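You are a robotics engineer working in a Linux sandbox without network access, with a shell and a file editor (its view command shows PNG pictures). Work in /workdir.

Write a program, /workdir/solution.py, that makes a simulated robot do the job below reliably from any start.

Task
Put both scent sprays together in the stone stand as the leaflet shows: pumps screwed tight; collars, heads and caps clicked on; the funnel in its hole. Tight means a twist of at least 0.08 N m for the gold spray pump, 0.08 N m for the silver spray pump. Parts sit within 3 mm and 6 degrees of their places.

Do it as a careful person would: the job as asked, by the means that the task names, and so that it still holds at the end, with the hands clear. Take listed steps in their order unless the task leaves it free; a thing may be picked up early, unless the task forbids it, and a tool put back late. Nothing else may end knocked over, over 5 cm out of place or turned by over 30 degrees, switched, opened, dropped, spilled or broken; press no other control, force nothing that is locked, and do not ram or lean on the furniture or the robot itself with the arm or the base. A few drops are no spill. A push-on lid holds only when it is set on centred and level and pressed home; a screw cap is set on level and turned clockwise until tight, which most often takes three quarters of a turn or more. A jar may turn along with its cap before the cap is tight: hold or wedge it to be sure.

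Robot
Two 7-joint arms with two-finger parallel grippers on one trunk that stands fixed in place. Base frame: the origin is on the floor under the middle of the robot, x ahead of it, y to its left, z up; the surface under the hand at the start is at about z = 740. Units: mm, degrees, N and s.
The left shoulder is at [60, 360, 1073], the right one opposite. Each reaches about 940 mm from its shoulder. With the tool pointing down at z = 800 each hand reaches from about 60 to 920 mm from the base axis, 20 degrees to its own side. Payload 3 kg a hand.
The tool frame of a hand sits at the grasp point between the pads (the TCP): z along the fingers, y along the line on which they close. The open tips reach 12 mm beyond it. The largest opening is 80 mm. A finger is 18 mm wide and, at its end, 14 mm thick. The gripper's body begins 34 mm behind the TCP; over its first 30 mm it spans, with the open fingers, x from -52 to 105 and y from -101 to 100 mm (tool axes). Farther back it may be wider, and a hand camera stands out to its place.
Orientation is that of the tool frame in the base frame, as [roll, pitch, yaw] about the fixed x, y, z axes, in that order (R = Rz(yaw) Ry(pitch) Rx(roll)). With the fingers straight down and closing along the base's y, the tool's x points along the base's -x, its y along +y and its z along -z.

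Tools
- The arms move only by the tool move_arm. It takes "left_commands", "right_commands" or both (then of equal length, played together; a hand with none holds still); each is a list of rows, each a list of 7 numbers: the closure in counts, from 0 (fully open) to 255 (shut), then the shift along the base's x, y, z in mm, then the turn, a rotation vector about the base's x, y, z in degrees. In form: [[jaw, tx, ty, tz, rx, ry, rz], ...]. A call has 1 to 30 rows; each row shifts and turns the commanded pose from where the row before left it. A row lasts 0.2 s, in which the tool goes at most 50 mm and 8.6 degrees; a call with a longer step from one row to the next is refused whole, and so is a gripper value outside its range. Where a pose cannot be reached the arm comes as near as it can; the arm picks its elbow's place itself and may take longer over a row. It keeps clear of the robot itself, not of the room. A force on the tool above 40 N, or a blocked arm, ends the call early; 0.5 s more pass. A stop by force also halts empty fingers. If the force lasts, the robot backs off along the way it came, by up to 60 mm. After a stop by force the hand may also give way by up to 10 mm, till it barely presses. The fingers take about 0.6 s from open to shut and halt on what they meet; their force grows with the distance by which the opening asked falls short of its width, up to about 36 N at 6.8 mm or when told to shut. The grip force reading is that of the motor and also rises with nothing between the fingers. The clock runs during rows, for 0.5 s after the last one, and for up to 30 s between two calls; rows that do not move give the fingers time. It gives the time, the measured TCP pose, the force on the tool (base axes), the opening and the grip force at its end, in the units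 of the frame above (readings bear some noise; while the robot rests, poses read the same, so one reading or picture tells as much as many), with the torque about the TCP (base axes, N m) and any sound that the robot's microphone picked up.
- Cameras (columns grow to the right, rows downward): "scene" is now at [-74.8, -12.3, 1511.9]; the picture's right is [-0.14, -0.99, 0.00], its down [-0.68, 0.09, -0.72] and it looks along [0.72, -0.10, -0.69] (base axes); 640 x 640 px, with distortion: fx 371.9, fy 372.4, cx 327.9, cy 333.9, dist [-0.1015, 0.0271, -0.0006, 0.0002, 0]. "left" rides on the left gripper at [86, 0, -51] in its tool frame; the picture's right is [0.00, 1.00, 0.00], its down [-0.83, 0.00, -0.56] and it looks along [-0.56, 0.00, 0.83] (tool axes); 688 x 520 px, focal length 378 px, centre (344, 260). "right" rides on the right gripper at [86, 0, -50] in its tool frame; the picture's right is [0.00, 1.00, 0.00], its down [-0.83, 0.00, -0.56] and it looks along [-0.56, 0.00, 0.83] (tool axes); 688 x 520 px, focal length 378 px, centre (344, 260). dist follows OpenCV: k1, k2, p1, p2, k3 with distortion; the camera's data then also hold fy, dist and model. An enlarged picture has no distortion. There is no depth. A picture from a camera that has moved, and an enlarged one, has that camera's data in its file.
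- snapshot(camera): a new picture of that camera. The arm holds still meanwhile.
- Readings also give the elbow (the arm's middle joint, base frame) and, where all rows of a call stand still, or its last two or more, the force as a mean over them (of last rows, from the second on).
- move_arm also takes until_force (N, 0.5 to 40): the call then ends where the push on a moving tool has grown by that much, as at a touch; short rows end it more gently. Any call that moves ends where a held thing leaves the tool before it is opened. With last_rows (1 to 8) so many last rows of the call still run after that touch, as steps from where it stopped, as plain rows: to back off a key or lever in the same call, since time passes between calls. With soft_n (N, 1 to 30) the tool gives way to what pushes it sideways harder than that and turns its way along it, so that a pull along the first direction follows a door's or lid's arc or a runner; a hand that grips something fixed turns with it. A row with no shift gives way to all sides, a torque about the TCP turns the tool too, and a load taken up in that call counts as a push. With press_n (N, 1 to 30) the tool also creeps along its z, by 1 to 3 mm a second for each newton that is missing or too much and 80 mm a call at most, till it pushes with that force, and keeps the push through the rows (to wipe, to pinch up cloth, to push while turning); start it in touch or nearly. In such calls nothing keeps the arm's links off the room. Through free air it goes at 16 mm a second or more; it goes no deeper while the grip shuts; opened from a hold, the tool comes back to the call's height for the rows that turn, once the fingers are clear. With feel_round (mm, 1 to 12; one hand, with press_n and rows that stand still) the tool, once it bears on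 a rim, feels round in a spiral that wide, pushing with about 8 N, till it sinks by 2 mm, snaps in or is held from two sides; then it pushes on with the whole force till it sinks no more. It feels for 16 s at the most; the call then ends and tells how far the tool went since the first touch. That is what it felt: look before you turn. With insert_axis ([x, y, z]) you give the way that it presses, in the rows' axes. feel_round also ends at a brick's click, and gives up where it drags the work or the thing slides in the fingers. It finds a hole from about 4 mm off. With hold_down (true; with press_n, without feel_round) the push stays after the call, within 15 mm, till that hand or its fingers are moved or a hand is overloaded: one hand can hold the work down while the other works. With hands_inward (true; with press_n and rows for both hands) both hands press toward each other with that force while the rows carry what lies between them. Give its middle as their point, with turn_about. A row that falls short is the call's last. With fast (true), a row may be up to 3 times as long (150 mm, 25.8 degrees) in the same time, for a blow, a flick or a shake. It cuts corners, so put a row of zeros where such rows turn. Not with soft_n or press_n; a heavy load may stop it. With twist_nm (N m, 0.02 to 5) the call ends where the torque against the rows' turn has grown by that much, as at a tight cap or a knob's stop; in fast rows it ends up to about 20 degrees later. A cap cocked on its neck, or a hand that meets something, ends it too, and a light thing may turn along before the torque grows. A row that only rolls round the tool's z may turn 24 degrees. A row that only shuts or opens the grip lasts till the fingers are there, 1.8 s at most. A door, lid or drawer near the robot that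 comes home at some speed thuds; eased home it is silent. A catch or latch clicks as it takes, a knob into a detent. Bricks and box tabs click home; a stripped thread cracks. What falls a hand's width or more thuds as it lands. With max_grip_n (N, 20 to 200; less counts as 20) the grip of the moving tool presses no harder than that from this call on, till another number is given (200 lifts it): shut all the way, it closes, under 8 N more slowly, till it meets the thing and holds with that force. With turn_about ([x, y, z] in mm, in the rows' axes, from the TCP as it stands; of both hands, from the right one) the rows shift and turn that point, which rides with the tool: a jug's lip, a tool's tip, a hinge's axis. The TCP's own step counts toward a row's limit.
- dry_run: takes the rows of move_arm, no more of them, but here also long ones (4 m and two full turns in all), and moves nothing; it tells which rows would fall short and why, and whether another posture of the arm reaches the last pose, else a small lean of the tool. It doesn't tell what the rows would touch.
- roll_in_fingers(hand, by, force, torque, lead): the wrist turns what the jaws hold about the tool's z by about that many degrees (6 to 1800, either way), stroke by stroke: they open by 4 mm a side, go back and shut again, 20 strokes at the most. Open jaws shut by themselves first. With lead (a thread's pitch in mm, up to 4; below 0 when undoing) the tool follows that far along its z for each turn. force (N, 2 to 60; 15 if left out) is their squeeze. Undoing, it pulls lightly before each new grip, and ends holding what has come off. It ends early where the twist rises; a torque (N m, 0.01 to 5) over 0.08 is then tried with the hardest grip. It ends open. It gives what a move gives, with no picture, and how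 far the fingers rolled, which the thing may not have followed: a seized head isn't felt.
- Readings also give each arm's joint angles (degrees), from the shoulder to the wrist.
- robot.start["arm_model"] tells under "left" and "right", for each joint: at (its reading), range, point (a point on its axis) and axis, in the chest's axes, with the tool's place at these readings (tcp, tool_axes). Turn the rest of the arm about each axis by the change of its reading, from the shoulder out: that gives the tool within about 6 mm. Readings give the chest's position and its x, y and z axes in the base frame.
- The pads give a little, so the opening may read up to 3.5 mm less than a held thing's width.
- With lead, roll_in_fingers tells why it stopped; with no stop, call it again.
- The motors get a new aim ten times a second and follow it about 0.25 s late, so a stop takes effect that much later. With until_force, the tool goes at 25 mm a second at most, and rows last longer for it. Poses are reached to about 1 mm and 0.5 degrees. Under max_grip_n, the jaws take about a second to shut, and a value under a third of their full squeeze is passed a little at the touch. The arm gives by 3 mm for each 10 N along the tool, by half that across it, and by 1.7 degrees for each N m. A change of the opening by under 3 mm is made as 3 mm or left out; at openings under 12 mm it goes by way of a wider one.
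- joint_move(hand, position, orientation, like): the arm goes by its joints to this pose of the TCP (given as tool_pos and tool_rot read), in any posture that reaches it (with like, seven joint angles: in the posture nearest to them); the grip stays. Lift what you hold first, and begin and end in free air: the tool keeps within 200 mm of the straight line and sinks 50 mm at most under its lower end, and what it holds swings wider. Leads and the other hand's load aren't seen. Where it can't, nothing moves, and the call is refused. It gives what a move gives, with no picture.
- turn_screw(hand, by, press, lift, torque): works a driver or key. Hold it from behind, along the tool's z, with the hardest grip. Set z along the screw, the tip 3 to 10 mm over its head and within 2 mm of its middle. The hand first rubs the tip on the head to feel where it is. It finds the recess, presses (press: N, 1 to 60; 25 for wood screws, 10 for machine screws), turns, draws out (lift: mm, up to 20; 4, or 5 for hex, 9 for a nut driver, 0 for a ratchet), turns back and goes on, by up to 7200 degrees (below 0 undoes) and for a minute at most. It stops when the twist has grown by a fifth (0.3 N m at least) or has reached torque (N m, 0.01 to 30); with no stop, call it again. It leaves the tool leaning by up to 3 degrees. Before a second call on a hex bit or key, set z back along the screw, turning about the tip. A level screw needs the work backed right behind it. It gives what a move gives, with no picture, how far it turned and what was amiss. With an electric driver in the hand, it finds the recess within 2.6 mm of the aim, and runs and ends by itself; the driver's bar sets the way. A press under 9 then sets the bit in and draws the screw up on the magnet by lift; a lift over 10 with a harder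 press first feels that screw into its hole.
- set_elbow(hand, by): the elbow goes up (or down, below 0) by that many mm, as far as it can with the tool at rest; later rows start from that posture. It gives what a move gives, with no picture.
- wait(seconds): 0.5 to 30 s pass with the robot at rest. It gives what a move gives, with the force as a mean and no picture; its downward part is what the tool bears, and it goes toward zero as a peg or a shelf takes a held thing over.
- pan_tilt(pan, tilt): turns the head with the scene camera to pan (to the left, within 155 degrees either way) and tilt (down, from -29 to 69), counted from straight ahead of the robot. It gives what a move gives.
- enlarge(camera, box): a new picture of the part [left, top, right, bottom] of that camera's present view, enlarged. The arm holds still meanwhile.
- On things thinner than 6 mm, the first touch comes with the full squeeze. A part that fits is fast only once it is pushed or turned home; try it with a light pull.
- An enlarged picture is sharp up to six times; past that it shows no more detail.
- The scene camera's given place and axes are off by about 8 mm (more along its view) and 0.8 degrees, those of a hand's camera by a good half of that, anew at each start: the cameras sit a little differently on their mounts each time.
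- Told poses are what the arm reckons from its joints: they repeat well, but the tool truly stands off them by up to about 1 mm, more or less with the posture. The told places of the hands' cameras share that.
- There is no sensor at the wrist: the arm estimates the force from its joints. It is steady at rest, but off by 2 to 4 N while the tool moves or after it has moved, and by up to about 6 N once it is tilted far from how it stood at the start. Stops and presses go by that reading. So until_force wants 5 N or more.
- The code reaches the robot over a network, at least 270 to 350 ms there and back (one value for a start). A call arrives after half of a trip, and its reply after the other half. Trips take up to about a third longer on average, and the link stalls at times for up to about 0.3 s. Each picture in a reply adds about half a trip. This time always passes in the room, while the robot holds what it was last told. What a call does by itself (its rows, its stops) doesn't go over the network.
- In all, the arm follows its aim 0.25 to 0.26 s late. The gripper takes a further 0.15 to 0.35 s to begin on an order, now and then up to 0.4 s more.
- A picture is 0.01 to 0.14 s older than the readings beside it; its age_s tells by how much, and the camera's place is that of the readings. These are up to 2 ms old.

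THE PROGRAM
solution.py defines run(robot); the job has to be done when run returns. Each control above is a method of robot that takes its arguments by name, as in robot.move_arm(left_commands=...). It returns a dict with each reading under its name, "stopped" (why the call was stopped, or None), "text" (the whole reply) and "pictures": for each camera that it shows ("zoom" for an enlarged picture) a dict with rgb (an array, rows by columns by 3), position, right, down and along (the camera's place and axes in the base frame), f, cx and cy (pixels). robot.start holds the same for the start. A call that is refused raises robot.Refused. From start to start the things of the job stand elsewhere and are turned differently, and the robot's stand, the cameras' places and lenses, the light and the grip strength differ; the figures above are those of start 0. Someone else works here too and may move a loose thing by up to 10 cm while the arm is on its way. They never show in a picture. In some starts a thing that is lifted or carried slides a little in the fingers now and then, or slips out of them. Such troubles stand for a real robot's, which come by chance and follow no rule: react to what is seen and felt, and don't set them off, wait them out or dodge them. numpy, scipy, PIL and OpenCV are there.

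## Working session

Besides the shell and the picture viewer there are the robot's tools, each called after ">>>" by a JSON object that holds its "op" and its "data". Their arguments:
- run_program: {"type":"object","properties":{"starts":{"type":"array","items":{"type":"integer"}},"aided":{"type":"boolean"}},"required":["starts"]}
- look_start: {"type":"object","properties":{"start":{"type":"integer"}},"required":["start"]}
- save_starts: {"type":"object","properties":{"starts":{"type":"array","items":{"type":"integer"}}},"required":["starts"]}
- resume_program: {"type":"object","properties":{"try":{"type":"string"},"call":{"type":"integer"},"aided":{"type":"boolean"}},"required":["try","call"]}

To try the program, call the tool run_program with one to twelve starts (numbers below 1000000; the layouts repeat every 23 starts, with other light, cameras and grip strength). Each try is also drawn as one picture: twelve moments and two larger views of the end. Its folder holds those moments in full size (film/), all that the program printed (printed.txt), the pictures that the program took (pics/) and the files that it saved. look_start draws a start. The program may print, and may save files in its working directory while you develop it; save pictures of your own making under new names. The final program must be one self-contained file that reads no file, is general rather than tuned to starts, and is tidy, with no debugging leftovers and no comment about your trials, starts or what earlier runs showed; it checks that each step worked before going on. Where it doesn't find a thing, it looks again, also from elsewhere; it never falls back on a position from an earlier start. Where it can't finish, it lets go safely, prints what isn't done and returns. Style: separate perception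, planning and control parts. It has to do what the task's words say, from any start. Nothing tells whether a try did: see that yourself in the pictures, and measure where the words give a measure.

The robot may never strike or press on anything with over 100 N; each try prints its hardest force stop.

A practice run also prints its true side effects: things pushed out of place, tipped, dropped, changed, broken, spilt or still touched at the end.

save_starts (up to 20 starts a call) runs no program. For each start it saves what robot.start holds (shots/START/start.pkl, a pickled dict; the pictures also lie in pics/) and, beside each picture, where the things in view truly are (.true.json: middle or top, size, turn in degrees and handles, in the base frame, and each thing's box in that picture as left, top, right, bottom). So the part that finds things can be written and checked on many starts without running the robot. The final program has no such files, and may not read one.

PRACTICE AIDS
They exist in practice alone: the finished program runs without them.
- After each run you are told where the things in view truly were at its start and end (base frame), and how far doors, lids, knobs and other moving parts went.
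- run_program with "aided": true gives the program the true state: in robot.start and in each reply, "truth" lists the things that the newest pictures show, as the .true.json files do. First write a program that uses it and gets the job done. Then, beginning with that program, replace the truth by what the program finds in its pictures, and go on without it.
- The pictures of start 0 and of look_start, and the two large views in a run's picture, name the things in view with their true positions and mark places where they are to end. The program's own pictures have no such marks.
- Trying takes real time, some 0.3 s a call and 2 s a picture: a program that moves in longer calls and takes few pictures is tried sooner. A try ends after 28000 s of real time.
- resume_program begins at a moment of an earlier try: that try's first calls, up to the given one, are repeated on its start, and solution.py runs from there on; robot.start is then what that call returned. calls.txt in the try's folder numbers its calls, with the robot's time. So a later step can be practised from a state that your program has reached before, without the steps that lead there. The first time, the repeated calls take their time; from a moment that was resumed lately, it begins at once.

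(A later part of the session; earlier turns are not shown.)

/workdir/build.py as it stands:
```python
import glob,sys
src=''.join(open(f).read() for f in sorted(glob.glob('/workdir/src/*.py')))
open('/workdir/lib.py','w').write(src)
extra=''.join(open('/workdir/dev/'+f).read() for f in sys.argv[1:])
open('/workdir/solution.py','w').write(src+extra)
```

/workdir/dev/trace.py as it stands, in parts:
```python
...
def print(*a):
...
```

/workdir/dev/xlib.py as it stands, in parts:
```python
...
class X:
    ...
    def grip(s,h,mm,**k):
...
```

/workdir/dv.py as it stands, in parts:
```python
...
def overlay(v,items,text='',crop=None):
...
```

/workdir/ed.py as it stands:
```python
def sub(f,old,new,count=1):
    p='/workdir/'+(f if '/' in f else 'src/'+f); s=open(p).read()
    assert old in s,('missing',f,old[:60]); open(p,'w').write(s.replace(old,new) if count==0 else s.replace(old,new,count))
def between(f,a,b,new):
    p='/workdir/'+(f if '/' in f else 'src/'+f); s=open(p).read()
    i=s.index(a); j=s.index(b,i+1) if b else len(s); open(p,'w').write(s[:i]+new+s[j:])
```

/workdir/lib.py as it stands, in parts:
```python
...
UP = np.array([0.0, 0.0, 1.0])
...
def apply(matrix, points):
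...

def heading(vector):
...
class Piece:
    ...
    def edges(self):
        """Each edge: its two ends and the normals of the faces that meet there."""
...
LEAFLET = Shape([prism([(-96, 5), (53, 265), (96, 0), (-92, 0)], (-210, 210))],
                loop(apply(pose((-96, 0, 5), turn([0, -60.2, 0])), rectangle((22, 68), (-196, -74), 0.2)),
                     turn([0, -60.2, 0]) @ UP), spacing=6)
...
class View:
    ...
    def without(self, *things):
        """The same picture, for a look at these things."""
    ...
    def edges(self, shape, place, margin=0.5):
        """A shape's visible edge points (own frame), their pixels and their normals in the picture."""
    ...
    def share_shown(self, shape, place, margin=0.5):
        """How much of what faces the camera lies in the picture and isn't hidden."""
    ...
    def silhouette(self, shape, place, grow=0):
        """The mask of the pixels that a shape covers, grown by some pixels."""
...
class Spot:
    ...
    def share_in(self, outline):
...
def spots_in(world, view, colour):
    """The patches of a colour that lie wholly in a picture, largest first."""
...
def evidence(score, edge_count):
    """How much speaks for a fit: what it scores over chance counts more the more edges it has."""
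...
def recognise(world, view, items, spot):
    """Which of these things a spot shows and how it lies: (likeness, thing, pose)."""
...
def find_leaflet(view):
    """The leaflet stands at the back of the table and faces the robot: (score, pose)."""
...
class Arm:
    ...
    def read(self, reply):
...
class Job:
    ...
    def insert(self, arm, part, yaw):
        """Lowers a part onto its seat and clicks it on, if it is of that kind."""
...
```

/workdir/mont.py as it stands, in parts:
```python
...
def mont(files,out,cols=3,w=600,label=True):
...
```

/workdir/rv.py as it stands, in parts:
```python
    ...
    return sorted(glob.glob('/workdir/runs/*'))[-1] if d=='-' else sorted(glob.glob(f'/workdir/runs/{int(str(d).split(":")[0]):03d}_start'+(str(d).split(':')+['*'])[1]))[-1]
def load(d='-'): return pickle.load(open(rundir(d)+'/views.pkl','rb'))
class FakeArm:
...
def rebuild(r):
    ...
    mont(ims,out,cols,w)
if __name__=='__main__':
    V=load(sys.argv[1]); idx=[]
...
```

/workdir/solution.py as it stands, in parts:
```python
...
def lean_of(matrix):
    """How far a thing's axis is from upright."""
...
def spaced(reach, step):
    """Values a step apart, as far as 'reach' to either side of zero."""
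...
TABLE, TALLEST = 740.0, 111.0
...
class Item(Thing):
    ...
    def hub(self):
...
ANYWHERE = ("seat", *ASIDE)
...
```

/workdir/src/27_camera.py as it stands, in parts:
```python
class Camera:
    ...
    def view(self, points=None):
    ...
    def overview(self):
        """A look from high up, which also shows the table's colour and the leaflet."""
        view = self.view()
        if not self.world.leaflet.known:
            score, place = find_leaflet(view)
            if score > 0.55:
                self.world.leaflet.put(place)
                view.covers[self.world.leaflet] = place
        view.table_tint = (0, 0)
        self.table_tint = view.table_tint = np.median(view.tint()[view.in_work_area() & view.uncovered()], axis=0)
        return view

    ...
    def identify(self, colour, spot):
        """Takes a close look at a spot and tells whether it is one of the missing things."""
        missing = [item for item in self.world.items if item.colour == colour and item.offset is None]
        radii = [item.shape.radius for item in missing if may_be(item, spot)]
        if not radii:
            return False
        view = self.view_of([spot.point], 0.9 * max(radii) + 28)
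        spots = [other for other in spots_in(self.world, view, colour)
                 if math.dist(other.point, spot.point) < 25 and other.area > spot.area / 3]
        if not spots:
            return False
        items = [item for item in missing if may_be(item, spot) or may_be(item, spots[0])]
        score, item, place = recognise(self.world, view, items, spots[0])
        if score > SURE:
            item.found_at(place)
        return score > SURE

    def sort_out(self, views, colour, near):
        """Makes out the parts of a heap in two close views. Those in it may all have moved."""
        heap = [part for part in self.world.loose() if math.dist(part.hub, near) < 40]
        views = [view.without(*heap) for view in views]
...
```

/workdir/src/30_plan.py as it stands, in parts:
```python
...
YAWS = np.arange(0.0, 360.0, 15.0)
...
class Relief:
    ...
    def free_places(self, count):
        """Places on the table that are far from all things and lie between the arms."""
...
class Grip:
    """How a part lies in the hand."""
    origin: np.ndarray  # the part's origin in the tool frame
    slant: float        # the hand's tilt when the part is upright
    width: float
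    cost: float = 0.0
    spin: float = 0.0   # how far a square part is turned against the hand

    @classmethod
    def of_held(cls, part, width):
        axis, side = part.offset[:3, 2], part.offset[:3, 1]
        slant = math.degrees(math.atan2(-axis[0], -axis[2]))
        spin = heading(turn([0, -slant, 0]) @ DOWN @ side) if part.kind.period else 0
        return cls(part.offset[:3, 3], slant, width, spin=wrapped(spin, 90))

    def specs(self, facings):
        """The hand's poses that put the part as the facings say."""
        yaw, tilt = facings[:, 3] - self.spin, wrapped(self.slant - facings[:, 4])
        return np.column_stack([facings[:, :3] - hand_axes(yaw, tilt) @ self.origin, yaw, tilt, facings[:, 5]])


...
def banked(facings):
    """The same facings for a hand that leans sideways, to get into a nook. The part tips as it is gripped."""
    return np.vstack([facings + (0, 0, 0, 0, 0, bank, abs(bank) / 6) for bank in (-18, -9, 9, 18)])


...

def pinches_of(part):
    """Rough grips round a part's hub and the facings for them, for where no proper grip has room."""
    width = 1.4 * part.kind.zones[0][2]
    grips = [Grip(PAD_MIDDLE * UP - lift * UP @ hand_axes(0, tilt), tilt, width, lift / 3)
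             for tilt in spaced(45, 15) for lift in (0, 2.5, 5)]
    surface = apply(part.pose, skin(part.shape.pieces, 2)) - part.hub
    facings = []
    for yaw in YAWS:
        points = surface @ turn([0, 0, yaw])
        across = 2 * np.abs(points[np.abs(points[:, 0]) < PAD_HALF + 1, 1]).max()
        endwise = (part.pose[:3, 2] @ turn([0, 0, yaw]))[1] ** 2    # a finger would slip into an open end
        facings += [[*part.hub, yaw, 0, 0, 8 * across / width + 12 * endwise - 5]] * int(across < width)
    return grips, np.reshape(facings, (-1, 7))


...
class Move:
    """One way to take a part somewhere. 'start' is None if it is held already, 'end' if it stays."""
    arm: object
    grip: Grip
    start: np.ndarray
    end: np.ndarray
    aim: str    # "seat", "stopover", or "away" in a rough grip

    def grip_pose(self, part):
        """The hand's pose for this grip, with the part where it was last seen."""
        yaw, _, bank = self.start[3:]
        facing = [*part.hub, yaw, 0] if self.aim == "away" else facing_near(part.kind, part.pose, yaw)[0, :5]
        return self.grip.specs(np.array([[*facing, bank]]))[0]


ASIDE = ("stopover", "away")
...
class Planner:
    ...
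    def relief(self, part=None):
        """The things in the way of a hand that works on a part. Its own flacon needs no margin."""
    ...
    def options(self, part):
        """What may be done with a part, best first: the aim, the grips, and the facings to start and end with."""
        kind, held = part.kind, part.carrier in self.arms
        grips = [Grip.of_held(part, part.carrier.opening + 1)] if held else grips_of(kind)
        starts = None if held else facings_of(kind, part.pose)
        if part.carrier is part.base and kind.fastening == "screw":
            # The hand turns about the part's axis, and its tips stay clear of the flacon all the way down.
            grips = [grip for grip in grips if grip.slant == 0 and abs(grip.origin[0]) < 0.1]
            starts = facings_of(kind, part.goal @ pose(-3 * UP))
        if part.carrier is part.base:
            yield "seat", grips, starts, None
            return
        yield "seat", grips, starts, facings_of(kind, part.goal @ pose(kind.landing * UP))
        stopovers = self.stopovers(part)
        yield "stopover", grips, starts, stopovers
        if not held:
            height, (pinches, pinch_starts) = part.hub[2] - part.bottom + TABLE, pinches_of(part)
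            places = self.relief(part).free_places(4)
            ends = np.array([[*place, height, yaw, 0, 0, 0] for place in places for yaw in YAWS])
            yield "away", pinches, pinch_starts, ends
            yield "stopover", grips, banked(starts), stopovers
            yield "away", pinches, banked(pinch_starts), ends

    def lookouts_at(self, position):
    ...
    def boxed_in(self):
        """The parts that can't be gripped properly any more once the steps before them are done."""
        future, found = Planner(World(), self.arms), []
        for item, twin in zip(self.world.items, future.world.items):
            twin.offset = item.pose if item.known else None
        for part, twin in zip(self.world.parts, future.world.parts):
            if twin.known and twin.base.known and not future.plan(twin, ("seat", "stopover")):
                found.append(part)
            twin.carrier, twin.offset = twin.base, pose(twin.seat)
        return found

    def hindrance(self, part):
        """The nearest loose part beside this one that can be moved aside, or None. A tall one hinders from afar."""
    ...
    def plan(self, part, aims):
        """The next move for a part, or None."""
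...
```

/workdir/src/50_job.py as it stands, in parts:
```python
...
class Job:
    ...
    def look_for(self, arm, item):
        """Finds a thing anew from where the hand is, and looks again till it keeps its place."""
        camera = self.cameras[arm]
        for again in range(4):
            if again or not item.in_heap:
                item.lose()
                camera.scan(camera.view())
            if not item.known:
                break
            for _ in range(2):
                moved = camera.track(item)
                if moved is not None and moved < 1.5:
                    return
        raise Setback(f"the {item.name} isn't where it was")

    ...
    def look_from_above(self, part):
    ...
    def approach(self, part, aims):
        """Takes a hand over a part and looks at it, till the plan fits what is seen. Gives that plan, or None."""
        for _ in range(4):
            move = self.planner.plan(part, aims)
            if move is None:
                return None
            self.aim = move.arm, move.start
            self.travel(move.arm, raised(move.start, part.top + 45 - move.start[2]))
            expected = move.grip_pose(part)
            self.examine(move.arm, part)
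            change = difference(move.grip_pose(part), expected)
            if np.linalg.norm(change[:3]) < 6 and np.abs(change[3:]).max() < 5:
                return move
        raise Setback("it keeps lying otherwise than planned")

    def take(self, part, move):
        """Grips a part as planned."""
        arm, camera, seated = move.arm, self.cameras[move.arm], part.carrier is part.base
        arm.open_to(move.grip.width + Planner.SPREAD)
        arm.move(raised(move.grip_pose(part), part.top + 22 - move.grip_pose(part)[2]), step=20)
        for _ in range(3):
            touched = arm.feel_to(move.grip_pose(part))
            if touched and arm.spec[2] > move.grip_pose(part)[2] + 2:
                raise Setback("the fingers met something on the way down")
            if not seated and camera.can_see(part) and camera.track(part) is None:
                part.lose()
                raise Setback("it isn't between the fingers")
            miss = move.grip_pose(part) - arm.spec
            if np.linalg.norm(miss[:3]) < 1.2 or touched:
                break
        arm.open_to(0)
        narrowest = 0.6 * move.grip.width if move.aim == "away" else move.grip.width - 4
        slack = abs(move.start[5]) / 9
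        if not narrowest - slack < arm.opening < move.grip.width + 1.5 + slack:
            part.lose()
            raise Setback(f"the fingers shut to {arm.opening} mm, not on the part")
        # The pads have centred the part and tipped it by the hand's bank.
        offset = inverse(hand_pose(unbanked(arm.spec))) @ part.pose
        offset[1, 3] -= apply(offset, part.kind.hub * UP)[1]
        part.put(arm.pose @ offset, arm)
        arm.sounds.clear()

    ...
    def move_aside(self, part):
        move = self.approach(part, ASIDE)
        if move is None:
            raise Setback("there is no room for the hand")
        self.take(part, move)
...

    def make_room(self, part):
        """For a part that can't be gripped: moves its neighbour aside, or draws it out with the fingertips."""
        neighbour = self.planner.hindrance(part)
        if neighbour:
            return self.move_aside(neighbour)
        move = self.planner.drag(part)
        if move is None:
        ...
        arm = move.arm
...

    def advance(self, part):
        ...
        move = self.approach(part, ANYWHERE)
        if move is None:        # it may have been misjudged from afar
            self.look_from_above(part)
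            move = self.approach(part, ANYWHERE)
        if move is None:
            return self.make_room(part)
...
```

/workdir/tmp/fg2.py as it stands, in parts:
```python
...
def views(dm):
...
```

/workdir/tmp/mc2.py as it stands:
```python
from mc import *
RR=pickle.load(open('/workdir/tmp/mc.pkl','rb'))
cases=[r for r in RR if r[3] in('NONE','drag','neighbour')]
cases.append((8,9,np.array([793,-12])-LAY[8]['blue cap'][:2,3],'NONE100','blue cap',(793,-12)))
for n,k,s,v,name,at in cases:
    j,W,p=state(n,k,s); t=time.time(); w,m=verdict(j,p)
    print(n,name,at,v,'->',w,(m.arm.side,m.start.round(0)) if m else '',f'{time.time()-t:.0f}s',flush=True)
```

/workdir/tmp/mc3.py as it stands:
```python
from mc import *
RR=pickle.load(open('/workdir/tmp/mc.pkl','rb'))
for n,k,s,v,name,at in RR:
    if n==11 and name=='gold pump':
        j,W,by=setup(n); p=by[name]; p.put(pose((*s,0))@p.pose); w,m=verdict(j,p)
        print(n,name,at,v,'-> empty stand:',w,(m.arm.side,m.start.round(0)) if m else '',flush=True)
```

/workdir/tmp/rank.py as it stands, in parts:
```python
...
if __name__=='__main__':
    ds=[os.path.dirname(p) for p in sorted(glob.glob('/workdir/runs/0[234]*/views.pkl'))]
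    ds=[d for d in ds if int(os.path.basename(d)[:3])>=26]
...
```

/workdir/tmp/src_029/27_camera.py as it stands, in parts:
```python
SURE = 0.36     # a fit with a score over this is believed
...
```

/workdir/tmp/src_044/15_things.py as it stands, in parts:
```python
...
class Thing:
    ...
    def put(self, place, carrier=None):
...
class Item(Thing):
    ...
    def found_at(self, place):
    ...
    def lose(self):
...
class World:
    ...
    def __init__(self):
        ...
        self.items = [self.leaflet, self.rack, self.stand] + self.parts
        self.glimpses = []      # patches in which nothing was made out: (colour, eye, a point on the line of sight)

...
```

```bash
cd /workdir && python3 - <<'EOF'
from ed import sub
f='src/30_plan.py'
sub(f,'''def pinches_of(part):
    """Rough grips round a part's hub and the facings for them, for where no proper grip has room."""''','''def pinches_of(part, step):
    """Rough grips round a part's hub and the facings for them, some degrees apart, where no proper grip has room."""''')
sub(f,'for tilt in spaced(45, 15) for lift','for tilt in spaced(45, step) for lift')
sub(f,'''    for yaw in YAWS:
        points = surface''','''    for yaw in np.arange(0, 360, step):
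        points = surface''')
sub(f,'''    """The same facings for a hand that leans sideways, to get into a nook. The part tips as it is gripped."""
    return np.vstack([facings + (0, 0, 0, 0, 0, bank, abs(bank) / 6) for bank in (-18, -9, 9, 18)])''','''    """The same facings for a hand that may lean sideways, to get into a nook. The part tips as it is gripped."""
    return np.vstack([facings + (0, 0, 0, 0, 0, bank, abs(bank) / 6) for bank in spaced(18, 6)])''')
sub(f,'''            height, (pinches, pinch_starts) = part.hub[2] - part.bottom + TABLE, pinches_of(part)
            places = self.relief(part).free_places(4)
''','''            height, places = part.hub[2] - part.bottom + TABLE, self.relief(part).free_places(4)
''')
sub(f,'''            yield "away", pinches, pinch_starts, ends
            yield "stopover", grips, banked(starts), stopovers
            yield "away", pinches, banked(pinch_starts), ends
''','''            yield "away", *pinches_of(part, 15), ends
            yield "stopover", grips, banked(starts), stopovers
            pinches, starts = pinches_of(part, 7.5)
            yield "away", pinches, banked(starts), ends
''')
sub(f,'''            if twin.known and twin.base.known and not future.plan(twin, ("seat", "stopover")):
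                found.append(part)
''','''            if twin.known and twin.base.known:
                move = future.plan(twin, ("seat", "stopover"))
                if move is None or move.start[5] != 0:
                    found.append(part)
''')
EOF
python3 build.py; awk 'length>120' solution.py; cd tmp; (OMP_NUM_THREADS=1 python3 mc3.py > mc3.out &) ; OMP_NUM_THREADS=1 python3 mc2.py; cat mc3.out
```

```text
1 silver pump [729.  23.] neighbour -> neighbour  10s
1 silver pump [684. -56.] drag -> away ('right', array([684., -55., 759.,  75.,  -8.,  -6.])) 6s
10 silver pump [ 672. -143.] neighbour -> neighbour  6s
11 gold pump [795.  19.] NONE -> NONE  5s
11 gold pump [801.  55.] NONE -> NONE  5s
11 gold pump [818.  54.] NONE -> away ('left', array([818.,  53., 758.,  38.,   8.,  -6.])) 5s
11 gold pump [793.   8.] NONE -> NONE  5s
11 gold pump [836. -53.] NONE -> NONE  5s
11 silver pump [666.   7.] drag -> away ('left', array([666.,   7., 756., -15.,   8.,   0.])) 5s
12 silver pump [ 867. -155.] neighbour -> neighbour  10s
12 silver pump [ 825. -152.] neighbour -> away ('right', array([ 825., -152.,  756.,  158.,   -8.,    0.])) 6s
12 blue cap [ 986. -151.] NONE -> NONE  8s
12 blue cap [ 971. -177.] NONE -> NONE  10s
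14 blue flacon [983. 432.] NONE -> NONE  4s
14 blue flacon [978. 518.] NONE -> NONE  4s
14 blue flacon [949. 477.] NONE -> NONE  4s
14 silver head [712. -82.] neighbour -> stopover ('right', array([717., -84., 757., -30.,   7.,   6.])) 6s
18 silver pump [ 880. -141.] neighbour -> neighbour  13s
18 silver pump [ 882. -147.] neighbour -> neighbour  13s
18 silver pump [1003. -227.] NONE -> NONE  6s
18 silver pump [ 989. -226.] NONE -> NONE  5s
21 silver pump [642. -89.] neighbour -> away ('right', array([642., -89., 759., 105.,   0.,  -6.])) 6s
8 blue cap (793, -12) NONE100 -> stopover ('right', array([793., -12., 770., 120.,   0., -12.])) 12s
11 gold pump [795.  19.] NONE -> empty stand: away ('right', array([794.,  19., 758.,  30.,  15.,   0.]))
11 gold pump [801.  55.] NONE -> empty stand: stopover ('left', array([802.,  62., 759.,  79., -23.,   0.]))
11 gold pump [817.  33.] away -> empty stand: away ('left', array([817.,  35., 758., -75.,  30.,   0.]))
11 gold pump [818.  54.] NONE -> empty stand: away ('left', array([818.,  54., 758., -60.,  15.,   0.]))
11 gold pump [793.   8.] NONE -> empty stand: NONE 
11 gold pump [836. -53.] NONE -> empty stand: NONE 
```

```bash
cd /workdir && python3 - <<'EOF'
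from ed import sub
f='src/30_plan.py'
sub(f,'''            if twin.known and twin.base.known:
                move = future.plan(twin, ("seat", "stopover"))
                if move is None or move.start[5] != 0:
                    found.append(part)
''','''            if twin.known and twin.base.known and not future.plan(twin, ("seat", "stopover")):
                found.append(part)
''')
sub(f,'yield "stopover", grips, banked(starts), stopovers','yield "out", grips, banked(starts), stopovers')
sub(f,'yield "away", pinches, banked(starts), ends','yield "out", pinches, banked(starts), ends')
sub(f,'''    spin: float = 0.0   # how far a square part is turned against the hand
''','''    spin: float = 0.0   # how far a square part is turned against the hand
    rough: bool = False     # round the part's hub, whichever way it lies
''')
sub(f,'tilt, width, lift / 3)','tilt, width, lift / 3, rough=True)')
sub(f,'if self.aim == "away" else facing_near','if self.grip.rough else facing_near')
sub(f,'''# "seat", "stopover", or "away" in a rough grip''','''# "seat", "stopover", "away" in a rough grip, or "out" of a nook''')
f='src/50_job.py'
sub(f,'if move.aim == "away" else','if move.grip.rough else')
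sub(f,'move = self.approach(part, ASIDE)','move = self.approach(part, (*ASIDE, "out"))')
sub(f,'''        """For a part that can't be gripped: moves its neighbour aside, or draws it out with the fingertips."""
        neighbour = self.planner.hindrance(part)
        if neighbour:
            return self.move_aside(neighbour)
''','''        """For a part in a nook: moves its neighbour aside, lifts it out askew, or draws it out with the fingertips."""
        neighbour = self.planner.hindrance(part)
        if neighbour or self.planner.plan(part, ["out"]):
            return self.move_aside(neighbour or part)
''')
EOF
python3 build.py; awk 'length>120' solution.py; python3 build.py trace.py; python3 -c "import solution"
```

```text
(no output)
```

>>> {"op": "run_program", "data": {"starts": [100,106], "aided": true}}

```text
start 100: the program ran to its end; ended at 894 s after 500 calls; force stops 0; side effects: none; picture: runs/046_start100/film.png
truly, at the start (base frame, mm): stone stand middle [711.0, 71.0, 753.0], turned 171.0 degrees; pink flacon middle [596.0, 232.0, 777.0], turned 72.0 degrees; blue flacon middle [733.0, 296.0, 777.0], turned 102.0 degrees; little funnel middle [735.0, -225.0, 800.0], turned -90.0 degrees; gold spray pump middle [518.0, 71.0, 751.0], turned -146.0 degrees; gold collar middle [438.0, 232.0, 747.0], turned 109.0 degrees; gold spray head middle [518.0, 284.0, 748.0], turned 38.0 degrees; red flacon cap middle [626.0, -237.0, 758.0], turned 92.0 degrees; silver spray pump middle [567.0, -45.0, 751.0], turned -103.0 degrees; silver collar middle [790.0, 233.0, 747.0], turned -36.0 degrees; silver spray head middle [738.0, 164.0, 748.0], turned -110.0 degrees; blue flacon cap middle [780.0, -71.0, 758.0], turned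 -5.0 degrees
truly, at the end (base frame, mm): stone stand middle [712.0, 71.0, 753.0], turned 170.0 degrees; pink flacon middle [762.0, 62.0, 785.0], turned 171.0 degrees; blue flacon middle [694.0, 73.0, 785.0], turned 171.0 degrees; little funnel middle [643.0, 82.0, 768.0], turned -30.0 degrees; gold spray pump middle [762.0, 62.0, 798.0], turned -90.0 degrees; gold collar middle [762.0, 62.0, 818.0], turned -10.0 degrees; gold spray head middle [763.0, 62.0, 835.0], turned 131.0 degrees; red flacon cap middle [762.0, 62.0, 833.0], turned 107.0 degrees; silver spray pump middle [694.0, 73.0, 798.0], turned -29.0 degrees; silver collar middle [694.0, 73.0, 818.0], turned -66.0 degrees; silver spray head middle [694.0, 73.0, 835.0], turned -131.0 degrees; blue flacon cap middle [694.0, 73.0, 833.0], turned 26.0 degrees
blue cap: there is no room for the hand
blue cap: there is no room for the hand
blue cap: there is no room for the hand
silver head: it isn't between the fingers
Both sprays are put together.

start 106: the program ran to its end; ended at 1061 s after 594 calls; force stops 0; side effects: none; picture: runs/046_start106/film.png
truly, at the start (base frame, mm): stone stand middle [633.0, 63.0, 753.0], turned -171.0 degrees; pink flacon middle [684.0, 333.0, 777.0], turned 98.0 degrees; blue flacon middle [910.0, 430.0, 777.0], turned 28.0 degrees; little funnel middle [785.0, -125.0, 800.0], turned -90.0 degrees; gold spray pump middle [808.0, 265.0, 751.0], turned 52.0 degrees; gold collar middle [592.0, 262.0, 747.0], turned -132.0 degrees; gold spray head middle [533.0, 268.0, 748.0], turned -129.0 degrees; red flacon cap middle [496.0, -14.0, 758.0], turned -73.0 degrees; silver spray pump middle [653.0, -75.0, 751.0], turned 93.0 degrees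; silver collar middle [476.0, 356.0, 747.0], turned -125.0 degrees; silver spray head middle [688.0, -121.0, 748.0], turned -89.0 degrees; blue flacon cap middle [706.0, -40.0, 758.0], turned 48.0 degrees
truly, at the end (base frame, mm): stone stand middle [633.0, 63.0, 753.0], turned -171.0 degrees; pink flacon middle [684.0, 71.0, 785.0], turned -170.0 degrees; blue flacon middle [616.0, 61.0, 785.0], turned 9.0 degrees; little funnel middle [564.0, 52.0, 768.0], turned -91.0 degrees; gold collar middle [684.0, 71.0, 818.0], turned -150.0 degrees; red flacon cap middle [684.0, 71.0, 833.0], turned -58.0 degrees; silver spray pump middle [616.0, 61.0, 798.0], turned 60.0 degrees; silver collar middle [616.0, 61.0, 818.0], turned -169.0 degrees; silver spray head middle [616.0, 61.0, 835.0], turned -39.0 degrees; blue flacon cap middle [616.0, 61.0, 833.0], turned 2.0 degrees
blue flacon: there is no room for the hand
blue flacon: there is no room for the hand
blue flacon: there is no room for the hand
pink flacon: it slipped out of the fingers
blue flacon: the blue flacon isn't where it was
Both sprays are put together.
```

```bash
cd /workdir && for s in 100 106; do grep -n "boxed_in\|plan blue cap\|plan blue flacon\|PRINT\|recog.* blue\|dry_run FAIL\|^leaflet" runs/046_start$s/log.txt | cut -c1-210 | head -40; echo; done
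```

```text
2:leaflet 0.58 [930.1, 72.2, 740.0] lean 0.0 hd -9.2  
7: recog v4 ['blue flacon', 'blue cap'] a2646 -> 0.69 blue flacon [731.9, 297.2, 739.9] lean 0.0 hd 11.5 T[733.0, 296.0] [740.0, 814.0] tilt0 
8: recog v5 ['blue cap'] a731 -> 0.52 blue cap [799.7, -85.9, 757.1] lean 89.9 hd 138.6 T[780.0, -71.0] [740.0, 777.0] tilt0 
26:plan blue flacon: left seat slant 7.5 o[ 6.46  0.   52.08] c0.0 start [731.8 297.5 792.4 -78.5   7.5   0. ] end [693.3  73.9 800.1  -9.1   7.5   0. ] 
34:plan blue cap: NONE (2.6s)
36:== boxed_in ['blue cap'] (12.3s)
38:plan blue cap: NONE (3.4s)
39:PRINT blue cap: there is no room for the hand
41:plan blue cap: NONE (3.5s)
42:PRINT blue cap: there is no room for the hand
44:plan blue cap: NONE (3.4s)
45:PRINT blue cap: there is no room for the hand
85:plan blue flacon: left seat slant 7.5 o[ 6.46  0.   52.08] c0.0 start [731.8 297.5 792.4 -78.5   7.5   0. ] end [692.6  73.1 799.7  -9.2   7.5   0. ] 
88: recog v33 ['blue flacon'] a3135 -> 0.73 blue flacon [732.6, 295.6, 739.6] lean 0.0 hd 11.8 T[733.0, 296.0] [740.0, 814.0] tilt0 
99:plan blue flacon: left seat slant 7.2 o[ 6.26  0.   52.3 ] c0.0 start None end [692.6  73.1 799.9  -9.6   7.2   0. ] 
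385:PRINT silver head: it isn't between the fingers
485:plan blue cap: NONE (3.1s)
490: recog v132 ['blue cap'] a704 -> 0.65 blue cap [779.4, -70.5, 739.7] lean 0.0 hd -4.0 T[780.0, -71.0] [740.0, 777.0] tilt0 
493:plan blue cap: right seat slant 15.0 o[ 7.96  0.   32.7 ] c0.7 start [779.  -70.4 772.9  15.   15.    0. ] end [693.5  70.4 846.8  45.   15.    0. ] 
495: recog v135 ['blue cap'] a614 -> 0.70 blue cap [780.5, -71.2, 739.9] lean 0.0 hd 0.2 T[780.0, -71.0] [740.0, 777.0] tilt0 
504:plan blue cap: right seat slant 14.9 o[ 7.99 -0.   32.81] c0.0 start None end [693.5  70.4 846.9  45.   14.9   0. ] 
568:PRINT Both sprays are put together.

2:leaflet 0.79 [987.8, 162.6, 740.0] lean 0.0 hd 2.6  
7: recog v4 ['blue flacon', 'blue cap'] a1485 -> 0.69 blue cap [705.4, -40.7, 739.9] lean 0.0 hd 4.8 T[706.0, -40.0] [740.0, 777.0] tilt0 
8: recog v5 ['blue flacon'] a1672 -> 0.77 blue flacon [897.0, 423.2, 756.8] lean 89.8 hd 29.4 T[910.0, 430.0] [740.0, 814.0] tilt0 
24:plan blue flacon: NONE (2.3s)
32:plan blue cap: right seat slant -7.5 o[-3.49  0.   29.52] c0.2 start [705.1 -40.5 769.6 150.   -7.5   0. ] end [613.8  59.9 843.4 150.   -7.5   0. ] 
34:== boxed_in ['blue flacon'] (14.0s)
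36:plan blue flacon: NONE (3.1s)
37:PRINT blue flacon: there is no room for the hand
39:plan blue flacon: NONE (3.1s)
40:PRINT blue flacon: there is no room for the hand
42:plan blue flacon: NONE (3.1s)
43:PRINT blue flacon: there is no room for the hand
59:PRINT pink flacon: it slipped out of the fingers
110:plan blue flacon: NONE (2.4s)
113:PRINT blue flacon: the blue flacon isn't where it was
117: recog v40 ['blue flacon'] a2769 -> 0.68 blue flacon [910.5, 432.3, 739.9] lean 0.0 hd 28.2 T[910.0, 430.0] [740.0, 814.0] tilt0 
119:plan blue flacon: left away slant 30.0 o[0. 0. 3.] c0.0 start [909.2 433.  776.5 -30.   30.    0. ] end [ 421.1  141.1  776.6 -135.    30.     0. ] (1.6s)
121: recog v42 ['blue flacon'] a3081 -> 0.69 blue flacon [910.9, 428.8, 740.3] lean 0.0 hd 27.8 T[910.0, 430.0] [740.0, 814.0] tilt0 
145:plan blue flacon: left seat slant -7.5 o[-6.46  0.   52.08] c0.0 start [420.8 139.  793.4 -78.1  -7.6   0. ] end [614.7  59.6 800.5   9.4  -7.5   0. ] 
147: recog v48 ['blue flacon'] a2624 -> 0.73 blue flacon [419.4, 138.4, 740.7] lean 0.1 hd -75.9 T[419.0, 138.0] [740.0, 814.0] tilt0 
158:plan blue flacon: left seat slant -7.4 o[-6.7   0.05 51.72] c0.0 start None end [614.4  59.5 800.2   9.3  -7.4   0. ] 
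573:plan blue cap: left seat slant 7.5 o[ 3.49  0.   29.52] c0.2 start [705.1 -40.5 769.6 -30.    7.5   0. ] end [614.4  62.  843.5 -45.    7.5   0. ] 
576: recog v151 ['blue cap'] a1220 -> 0.70 blue cap [705.3, -40.2, 740.0] lean 0.0 hd -0.2 T[706.0, -40.0] [740.0, 777.0] tilt0 
587:plan blue cap: left seat slant 7.5 o[ 3.72  0.   29.91] c0.0 start None end [614.6  61.9 843.9 -75.    7.5   0. ] 
655:PRINT Both sprays are put together.
```

```bash
cd /workdir && python3 - <<'EOF'
import re,glob,collections,numpy as np,pickle
D=collections.defaultdict(list); seen=set()
for f in sorted(glob.glob('runs/0[234]*/log.txt'),reverse=True):
    n=int(re.search(r'start(\d+)',f)[1])
    if n in seen or int(f[5:8])<26: continue
    seen.add(n)
    L=re.findall(r'^leaflet ([\d.]+) \[([-\d.]+), ([-\d.]+), .*? hd ([-\d.]+)',open(f).read(),re.M)
    if L: D[n%23].append((n,len(L),*map(float,L[-1])))
for k in sorted(D): print(k,'  '.join(f"{n}({c}) {s:.2f} {x:.0f},{y:.0f},{h:.0f}" for n,c,s,x,y,h in D[k]))
R=pickle.load(open('tmp/rank.pkl','rb')); seen=set(); C=collections.Counter()
for d,k,name,a,res in R:
    if (d,name) in seen or name not in res: continue
    seen.add((d,name)); l=round(res[name]['lean']/10)*10; C[name.split()[-1],l]+=1
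    if l and 'pump' not in name: print(d,k,name,l,round(res[name]['sc'],2))
print(C)
EOF
OMP_NUM_THREADS=1 python3 - <<'EOF'
import sys; sys.path.insert(0,'/workdir')
from rv import *
V=load('46:100'); ims=[]
for k,r in enumerate(V[:30]):
    if r['f']<500:
        W,by,arm,v=rebuild(r); v=v.without(W.leaflet); s,P=find_leaflet(v); print(k,round(s,2),P[:3,3],heading(P[:3,0]),v.share_shown(LEAFLET,P)); ims.append(overlay(v,[(LEAFLET,P)],f'{k} {s:.2f}'))
mont(ims[:3],'tmp/m.png',3,600)
EOF
```

```text
0 69(1) 0.65 919,-95,2  46(1) 0.58 919,-95,1  23(1) 0.67 918,-95,1
1 93(1) 0.79 933,131,-10  70(1) 0.77 933,133,-9  47(1) 0.76 932,133,-9  24(1) 0.76 933,132,-10  1(1) 0.76 934,134,-9
2 71(1) 0.80 945,124,-2  48(1) 0.78 944,122,-2  25(1) 0.77 947,123,-2
3 72(1) 0.63 940,40,-1  26(1) 0.64 944,48,-3  49(1) 0.75 940,53,-1  3(1) 0.73 940,58,-1
4 4(1) 0.74 959,57,-3  27(1) 0.76 958,55,-3
5 97(1) 0.63 951,7,3  51(1) 0.75 951,7,3  5(1) 0.70 950,-4,2  28(1) 0.73 950,5,2
6 52(1) 0.73 960,-109,-13  6(1) 0.69 974,-47,-11  29(1) 0.59 970,-106,-11
7 7(1) 0.74 1005,11,-1  30(1) 0.76 1007,11,-1
8 100(1) 0.58 930,72,-9  54(1) 0.76 947,85,-3  8(1) 0.73 948,89,-2  31(1) 0.77 947,83,-2
9 9(1) 0.78 969,60,3  32(1) 0.75 971,55,3
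10 102(1) 0.65 939,42,9  33(1) 0.69 940,42,9  10(2) 0.76 939,41,9
11 34(1) 0.72 998,163,-4  11(1) 0.65 1001,164,-4
12 35(1) 0.65 967,88,1  12(1) 0.71 968,90,1
13 59(1) 0.68 958,-42,3  36(1) 0.68 956,-41,3  13(1) 0.63 960,-41,3
14 106(1) 0.79 988,163,3  60(1) 0.78 987,164,3  37(1) 0.76 990,162,3  14(1) 0.68 989,164,3
15 61(1) 0.57 981,-108,-4  38(1) 0.80 990,113,-2  15(1) 0.80 994,110,-2
16 62(1) 0.76 952,114,-6  39(1) 0.77 951,114,-6  16(1) 0.78 951,111,-6
17 40(2) 0.66 1008,206,3  63(1) 0.77 1012,212,3  17(1) 0.78 1010,209,3
18 64(1) 0.75 1003,82,-2  41(1) 0.78 1009,83,-2  18(1) 0.75 1005,83,-2
19 65(1) 0.77 964,93,-3  42(1) 0.75 962,92,-3  19(1) 0.77 962,92,-3
20 66(1) 0.74 954,-32,-3  43(1) 0.75 955,-25,-2
21 67(1) 0.67 939,63,2  44(1) 0.70 938,62,2
22 68(1) 0.73 952,19,-0  45(1) 0.66 947,21,1
/027_start14 5 blue flacon 90 0.67
/028_start37 5 blue flacon 90 0.48
/029_start37 5 blue flacon 90 0.52
/038_start60 5 blue flacon 90 0.73
Counter({('cap', 0): 168, ('pump', 90): 168, ('collar', 0): 168, ('head', 0): 167, ('flacon', 0): 164, ('funnel', 0): 84, ('flacon', 90): 4})
0 0.57 [ 917.94 -109.32  740.01] -18.31381025726815 0.18018018018018017
1 0.6 [947.18  82.84 740.03] -2.4088499270077266 0.6166219839142091
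2 0.8 [945.87  86.   740.52] -2.1639519404651555 0.6847826086956522
12 0.67 [945.8   81.65 739.97] -2.3100900091493717 0.6599099099099099
19 0.79 [945.98  84.75 740.19] -2.204703966349387 0.453804347826087
21 0.31 [ 877.28 -296.44  739.96] -5.255634483131905 0.04066985645933014
22 0.0 [ 930. -100.  740.] -24.000000000000004 0.0
24 0.0 [ 930. -100.  740.] -24.000000000000004 0.0
25 0.8 [945.95  82.86 740.17] -2.18066900304184 0.37228260869565216
26 0.8 [945.59  83.32 740.16] -2.1145936766880493 0.33967391304347827
27 0.82 [945.63  82.82 740.12] -2.104525450005232 0.29891304347826086
28 0.82 [945.84  82.68 740.13] -2.0344984244448585 0.29891304347826086
29 0.82 [946.2   82.56 740.13] -2.1532937147042155 0.29891304347826086
```

View /workdir/tmp/m.png

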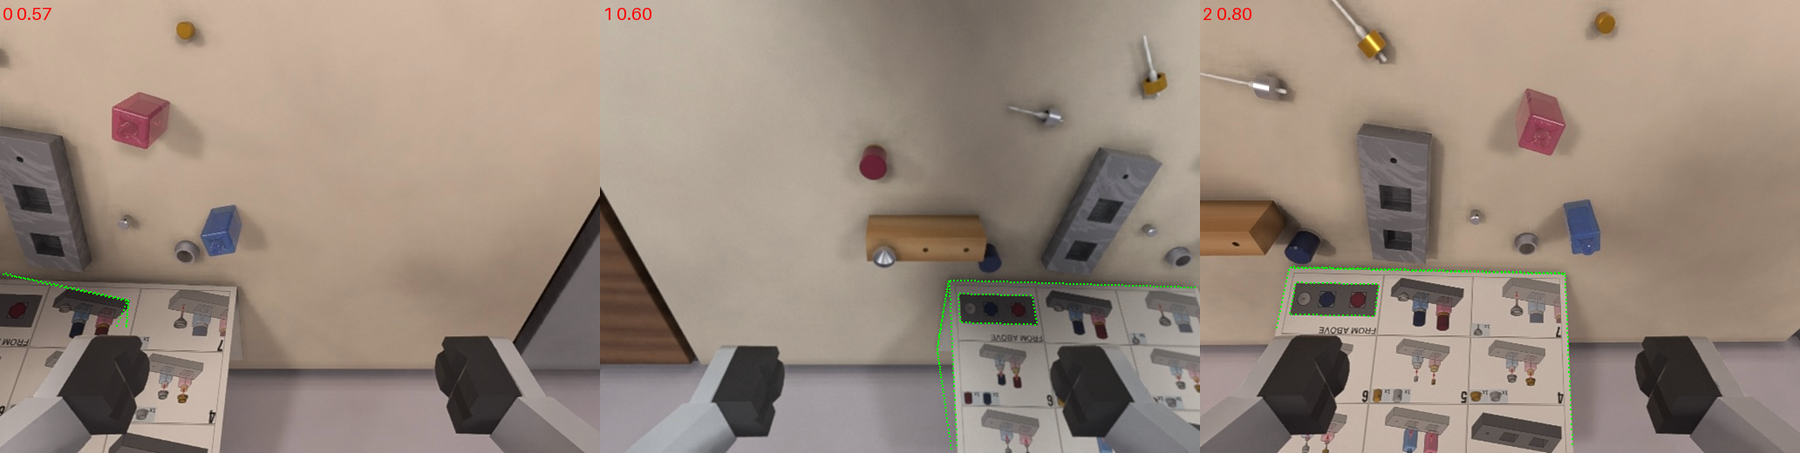

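```bash
cd /workdir && cat > tmp/lf.py <<'EOF'
import sys,re,time,os; sys.path.insert(0,'/workdir')
from rv import *
from multiprocessing import Pool
def work(d):
    V=pickle.load(open(d+'/views.pkl','rb')); out=[]
    for k,r in enumerate(V[:40]):
        if len(r['world'])==14: break
        if r['f']<400:
            W,by,arm,v=rebuild(r); v=v.without(W.leaflet); t=time.time(); s,P=find_leaflet(v)
            out.append((k,s,len(v.edges(LEAFLET,P)[0]),P[0,3],P[1,3],heading(P[:3,0]),time.time()-t))
    return int(d.split('start')[1]),out
if __name__=='__main__':
    ds={}
    for p in sorted(glob.glob('/workdir/runs/0[234]*/views.pkl')):
        if int(p[14:17])>=26: ds[p.split('start')[1]]=os.path.dirname(p)
    with Pool(2) as p: R=p.map(work,list(ds.values()),1)
    pickle.dump(R,open('/workdir/tmp/lf.pkl','wb'))
    for L in range(23):
        print(L,'  '.join("{}:v{} {:.2f} n{} {:.0f},{:.0f},{:.0f}".format(n,*max(o,key=lambda r:evidence(r[1],r[2]))) for n,o in R if n%23==L))
    print(np.mean([r[-1] for n,o in R for r in o]))
EOF
OMP_NUM_THREADS=1 python3 tmp/lf.py; OMP_NUM_THREADS=1 python3 - <<'EOF'
import sys; sys.path.insert(0,'/workdir')
from rv import *
import dataclasses
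for d,k in (('46:100',5),('46:106',5),('27:14',5),('28:37',5),('29:37',5),('38:60',5)):
    r=load(d)[k]; W,by,arm,v=rebuild(r); n,P=r['fits'][0]; it=by[n]; K=it.kind
    s=[s for s in spots_in(W,v,it.colour) if s.share_in(v.silhouette(it.shape,P))>0][0]
    out=[]
    for l in K.leans:
        it.kind=dataclasses.replace(K,leans=(l,)); sc,_,Q=recognise(W,v,[it],s); ne=len(v.edges(it.shape,Q)[0])
        out.append(f"lean{l}: {sc:.2f} n{ne} ev{evidence(sc,ne):.2f} shown{v.share_shown(it.shape,Q):.2f} {apply(Q,K.hub*UP)[:2].round()}")
    print(d,n,*out)
EOF
```

```text
0 23:v9 0.77 n263 918,-97,1  46:v9 0.78 n268 918,-96,1  69:v9 0.76 n268 918,-101,1
1 1:v2 0.77 n253 932,134,-10  24:v2 0.78 n260 933,133,-10  47:v2 0.77 n254 933,134,-9  70:v2 0.77 n253 935,132,-9  93:v2 0.79 n256 933,132,-10
2 25:v2 0.79 n257 944,122,-2  48:v2 0.79 n255 942,124,-2  71:v2 0.80 n252 944,125,-2
3 26:v2 0.79 n252 940,60,-1  3:v2 0.80 n267 938,60,-1  49:v2 0.79 n268 938,61,-1  72:v2 0.79 n264 938,59,-1
4 27:v2 0.78 n269 958,55,-3  4:v2 0.79 n271 960,56,-3
5 5:v10 0.78 n275 949,6,3  28:v2 0.79 n272 951,6,2  51:v10 0.77 n272 952,5,3  97:v10 0.78 n271 950,4,3
6 6:v2 0.74 n248 975,-35,-11  29:v2 0.75 n258 977,-35,-11  52:v2 0.75 n250 976,-34,-11
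7 7:v12 0.76 n290 1003,10,-1  30:v12 0.78 n293 1000,10,-1
8 8:v2 0.78 n265 946,89,-2  31:v2 0.79 n264 946,86,-2  54:v2 0.78 n246 946,84,-3  100:v2 0.80 n252 946,86,-2
9 9:v2 0.78 n250 970,60,3  32:v2 0.79 n262 969,59,3
10 10:v2 0.77 n272 941,42,9  33:v2 0.78 n296 939,42,9  102:v2 0.76 n288 939,41,9
11 11:v17 0.76 n260 999,162,-4  34:v19 0.76 n250 998,161,-5
12 12:v2 0.73 n244 969,91,1  35:v2 0.74 n261 967,89,1
13 13:v11 0.78 n269 958,-43,3  36:v11 0.78 n267 957,-44,3  59:v12 0.77 n268 956,-42,3
14 14:v2 0.79 n244 987,165,3  37:v2 0.78 n240 988,163,3  60:v2 0.80 n244 987,165,3  106:v2 0.80 n242 987,163,3
15 15:v2 0.79 n258 993,114,-2  38:v0 0.80 n262 990,113,-2  61:v2 0.80 n247 992,114,-2
16 16:v2 0.79 n261 950,110,-6  39:v2 0.79 n259 951,113,-6  62:v2 0.78 n251 953,114,-6
17 17:v2 0.79 n249 1008,208,3  40:v2 0.75 n246 1008,208,3  63:v2 0.79 n246 1008,211,3
18 18:v2 0.78 n236 1003,82,-2  41:v2 0.75 n234 1008,83,-2  64:v2 0.78 n231 1004,81,-2
19 19:v2 0.78 n258 964,92,-3  42:v2 0.75 n260 964,93,-3  65:v2 0.79 n243 963,93,-3
20 43:v12 0.78 n263 951,-31,-2  66:v12 0.78 n265 954,-31,-2
21 44:v2 0.80 n264 937,62,2  67:v2 0.77 n270 938,64,2
22 45:v2 0.78 n268 946,21,1  68:v2 0.78 n269 948,23,1
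0.8953806117728904
46:100 blue cap lean0: 0.38 n172 ev0.84 shown1.00 [777. -66.] lean90: 0.52 n178 ev1.50 shown1.00 [784. -72.] lean180: 0.49 n189 ev1.41 shown1.00 [779. -69.]
46:106 blue flacon lean0: 0.33 n95 ev0.49 shown0.44 [898. 425.] lean90: 0.74 n94 ev2.13 shown0.67 [927. 440.]
27:14 blue flacon lean0: 0.64 n96 ev1.71 shown0.44 [910. 433.] lean90: 0.67 n125 ev2.02 shown0.89 [925. 442.]
28:37 blue flacon lean0: 0.30 n82 ev0.37 shown0.38 [896. 423.] lean90: 0.48 n164 ev1.28 shown0.75 [920. 437.]
29:37 blue flacon lean0: 0.26 n83 ev0.23 shown0.39 [897. 424.] lean90: 0.52 n89 ev1.23 shown0.64 [923. 437.]
38:60 blue flacon lean0: 0.61 n88 ev1.58 shown0.41 [911. 433.] lean90: 0.73 n111 ev2.17 shown0.79 [926. 442.]
```

```bash
cd /workdir && python3 - <<'EOF'
from ed import sub
f='src/27_camera.py'
sub(f,'''        view = self.view()
        if not self.world.leaflet.known:
            score, place = find_leaflet(view)
            if score > 0.55:
                self.world.leaflet.put(place)
                view.covers[self.world.leaflet] = place
''','''        view, leaflet = self.view(), self.world.leaflet
        if self.world.leaflet_evidence < 2.8:   # where only a corner shows, a drawing on it may pass for its edge
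            score, place = find_leaflet(view.without(leaflet))
            weight = evidence(score, len(view.without(leaflet).edges(LEAFLET, place)[0]))
            if score > 0.55 and weight > self.world.leaflet_evidence:
                leaflet.put(place)
                view.covers[leaflet], self.world.leaflet_evidence = place, weight
''')
sub(f,'''        if score > SURE:
            item.found_at(place)
        return score > SURE

    def sort_out''','''        if score > SURE:
            item.found_at(place)
            if item.last_pose is None and 0 in item.kind.leans and lean_of(place) > 20:
                item.lose()     # half hidden, a standing thing may seem to lie: a second look decides
        return score > SURE

    def sort_out''')
sub('src/15_things.py','''        self.glimpses = [] ''','''        self.leaflet_evidence = 0.0
        self.glimpses = [] ''')
f='src/50_job.py'
sub(f,'''        for _ in range(4):
            move = self.planner.plan(part, aims)
            if move is None:
                return None
''','''        for again in range(4):
            move = self.planner.plan(part, aims)
            if move is None and not again:      # it may have been misjudged from afar
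                self.look_from_above(part)
                move = self.planner.plan(part, aims)
            if move is None:
                return None
''')
sub(f,'''        if move is None:        # it may have been misjudged from afar
            self.look_from_above(part)
            move = self.approach(part, ANYWHERE)
''','')
EOF
python3 build.py; awk 'length>120' solution.py; python3 - <<'EOF'
import pickle
R=pickle.load(open('/workdir/tmp/lf.pkl','rb')); ev=lambda r:(r[1]-.2)*r[2]**.3
worst=[]
for n,o in R:
    best=max(o,key=ev); cur=None
    for r in o:
        if (cur is None or ev(cur)<2.8) and r[1]>.55 and (cur is None or ev(r)>ev(cur)): cur=r
    worst.append((round(abs(cur[3]-best[3])+abs(cur[4]-best[4])),n,round(ev(cur),2)))
print(sorted(worst)[-5:], sorted(w[2] for w in worst)[:8])
EOF
python3 build.py trace.py; python3 -c "import solution"
```

```text
[(5, 3, 2.86), (5, 15, 2.97), (6, 7, 2.95), (6, 63, 2.82), (10, 43, 2.9)] [2.78, 2.8, 2.8, 2.8, 2.81, 2.81, 2.82, 2.82]
```

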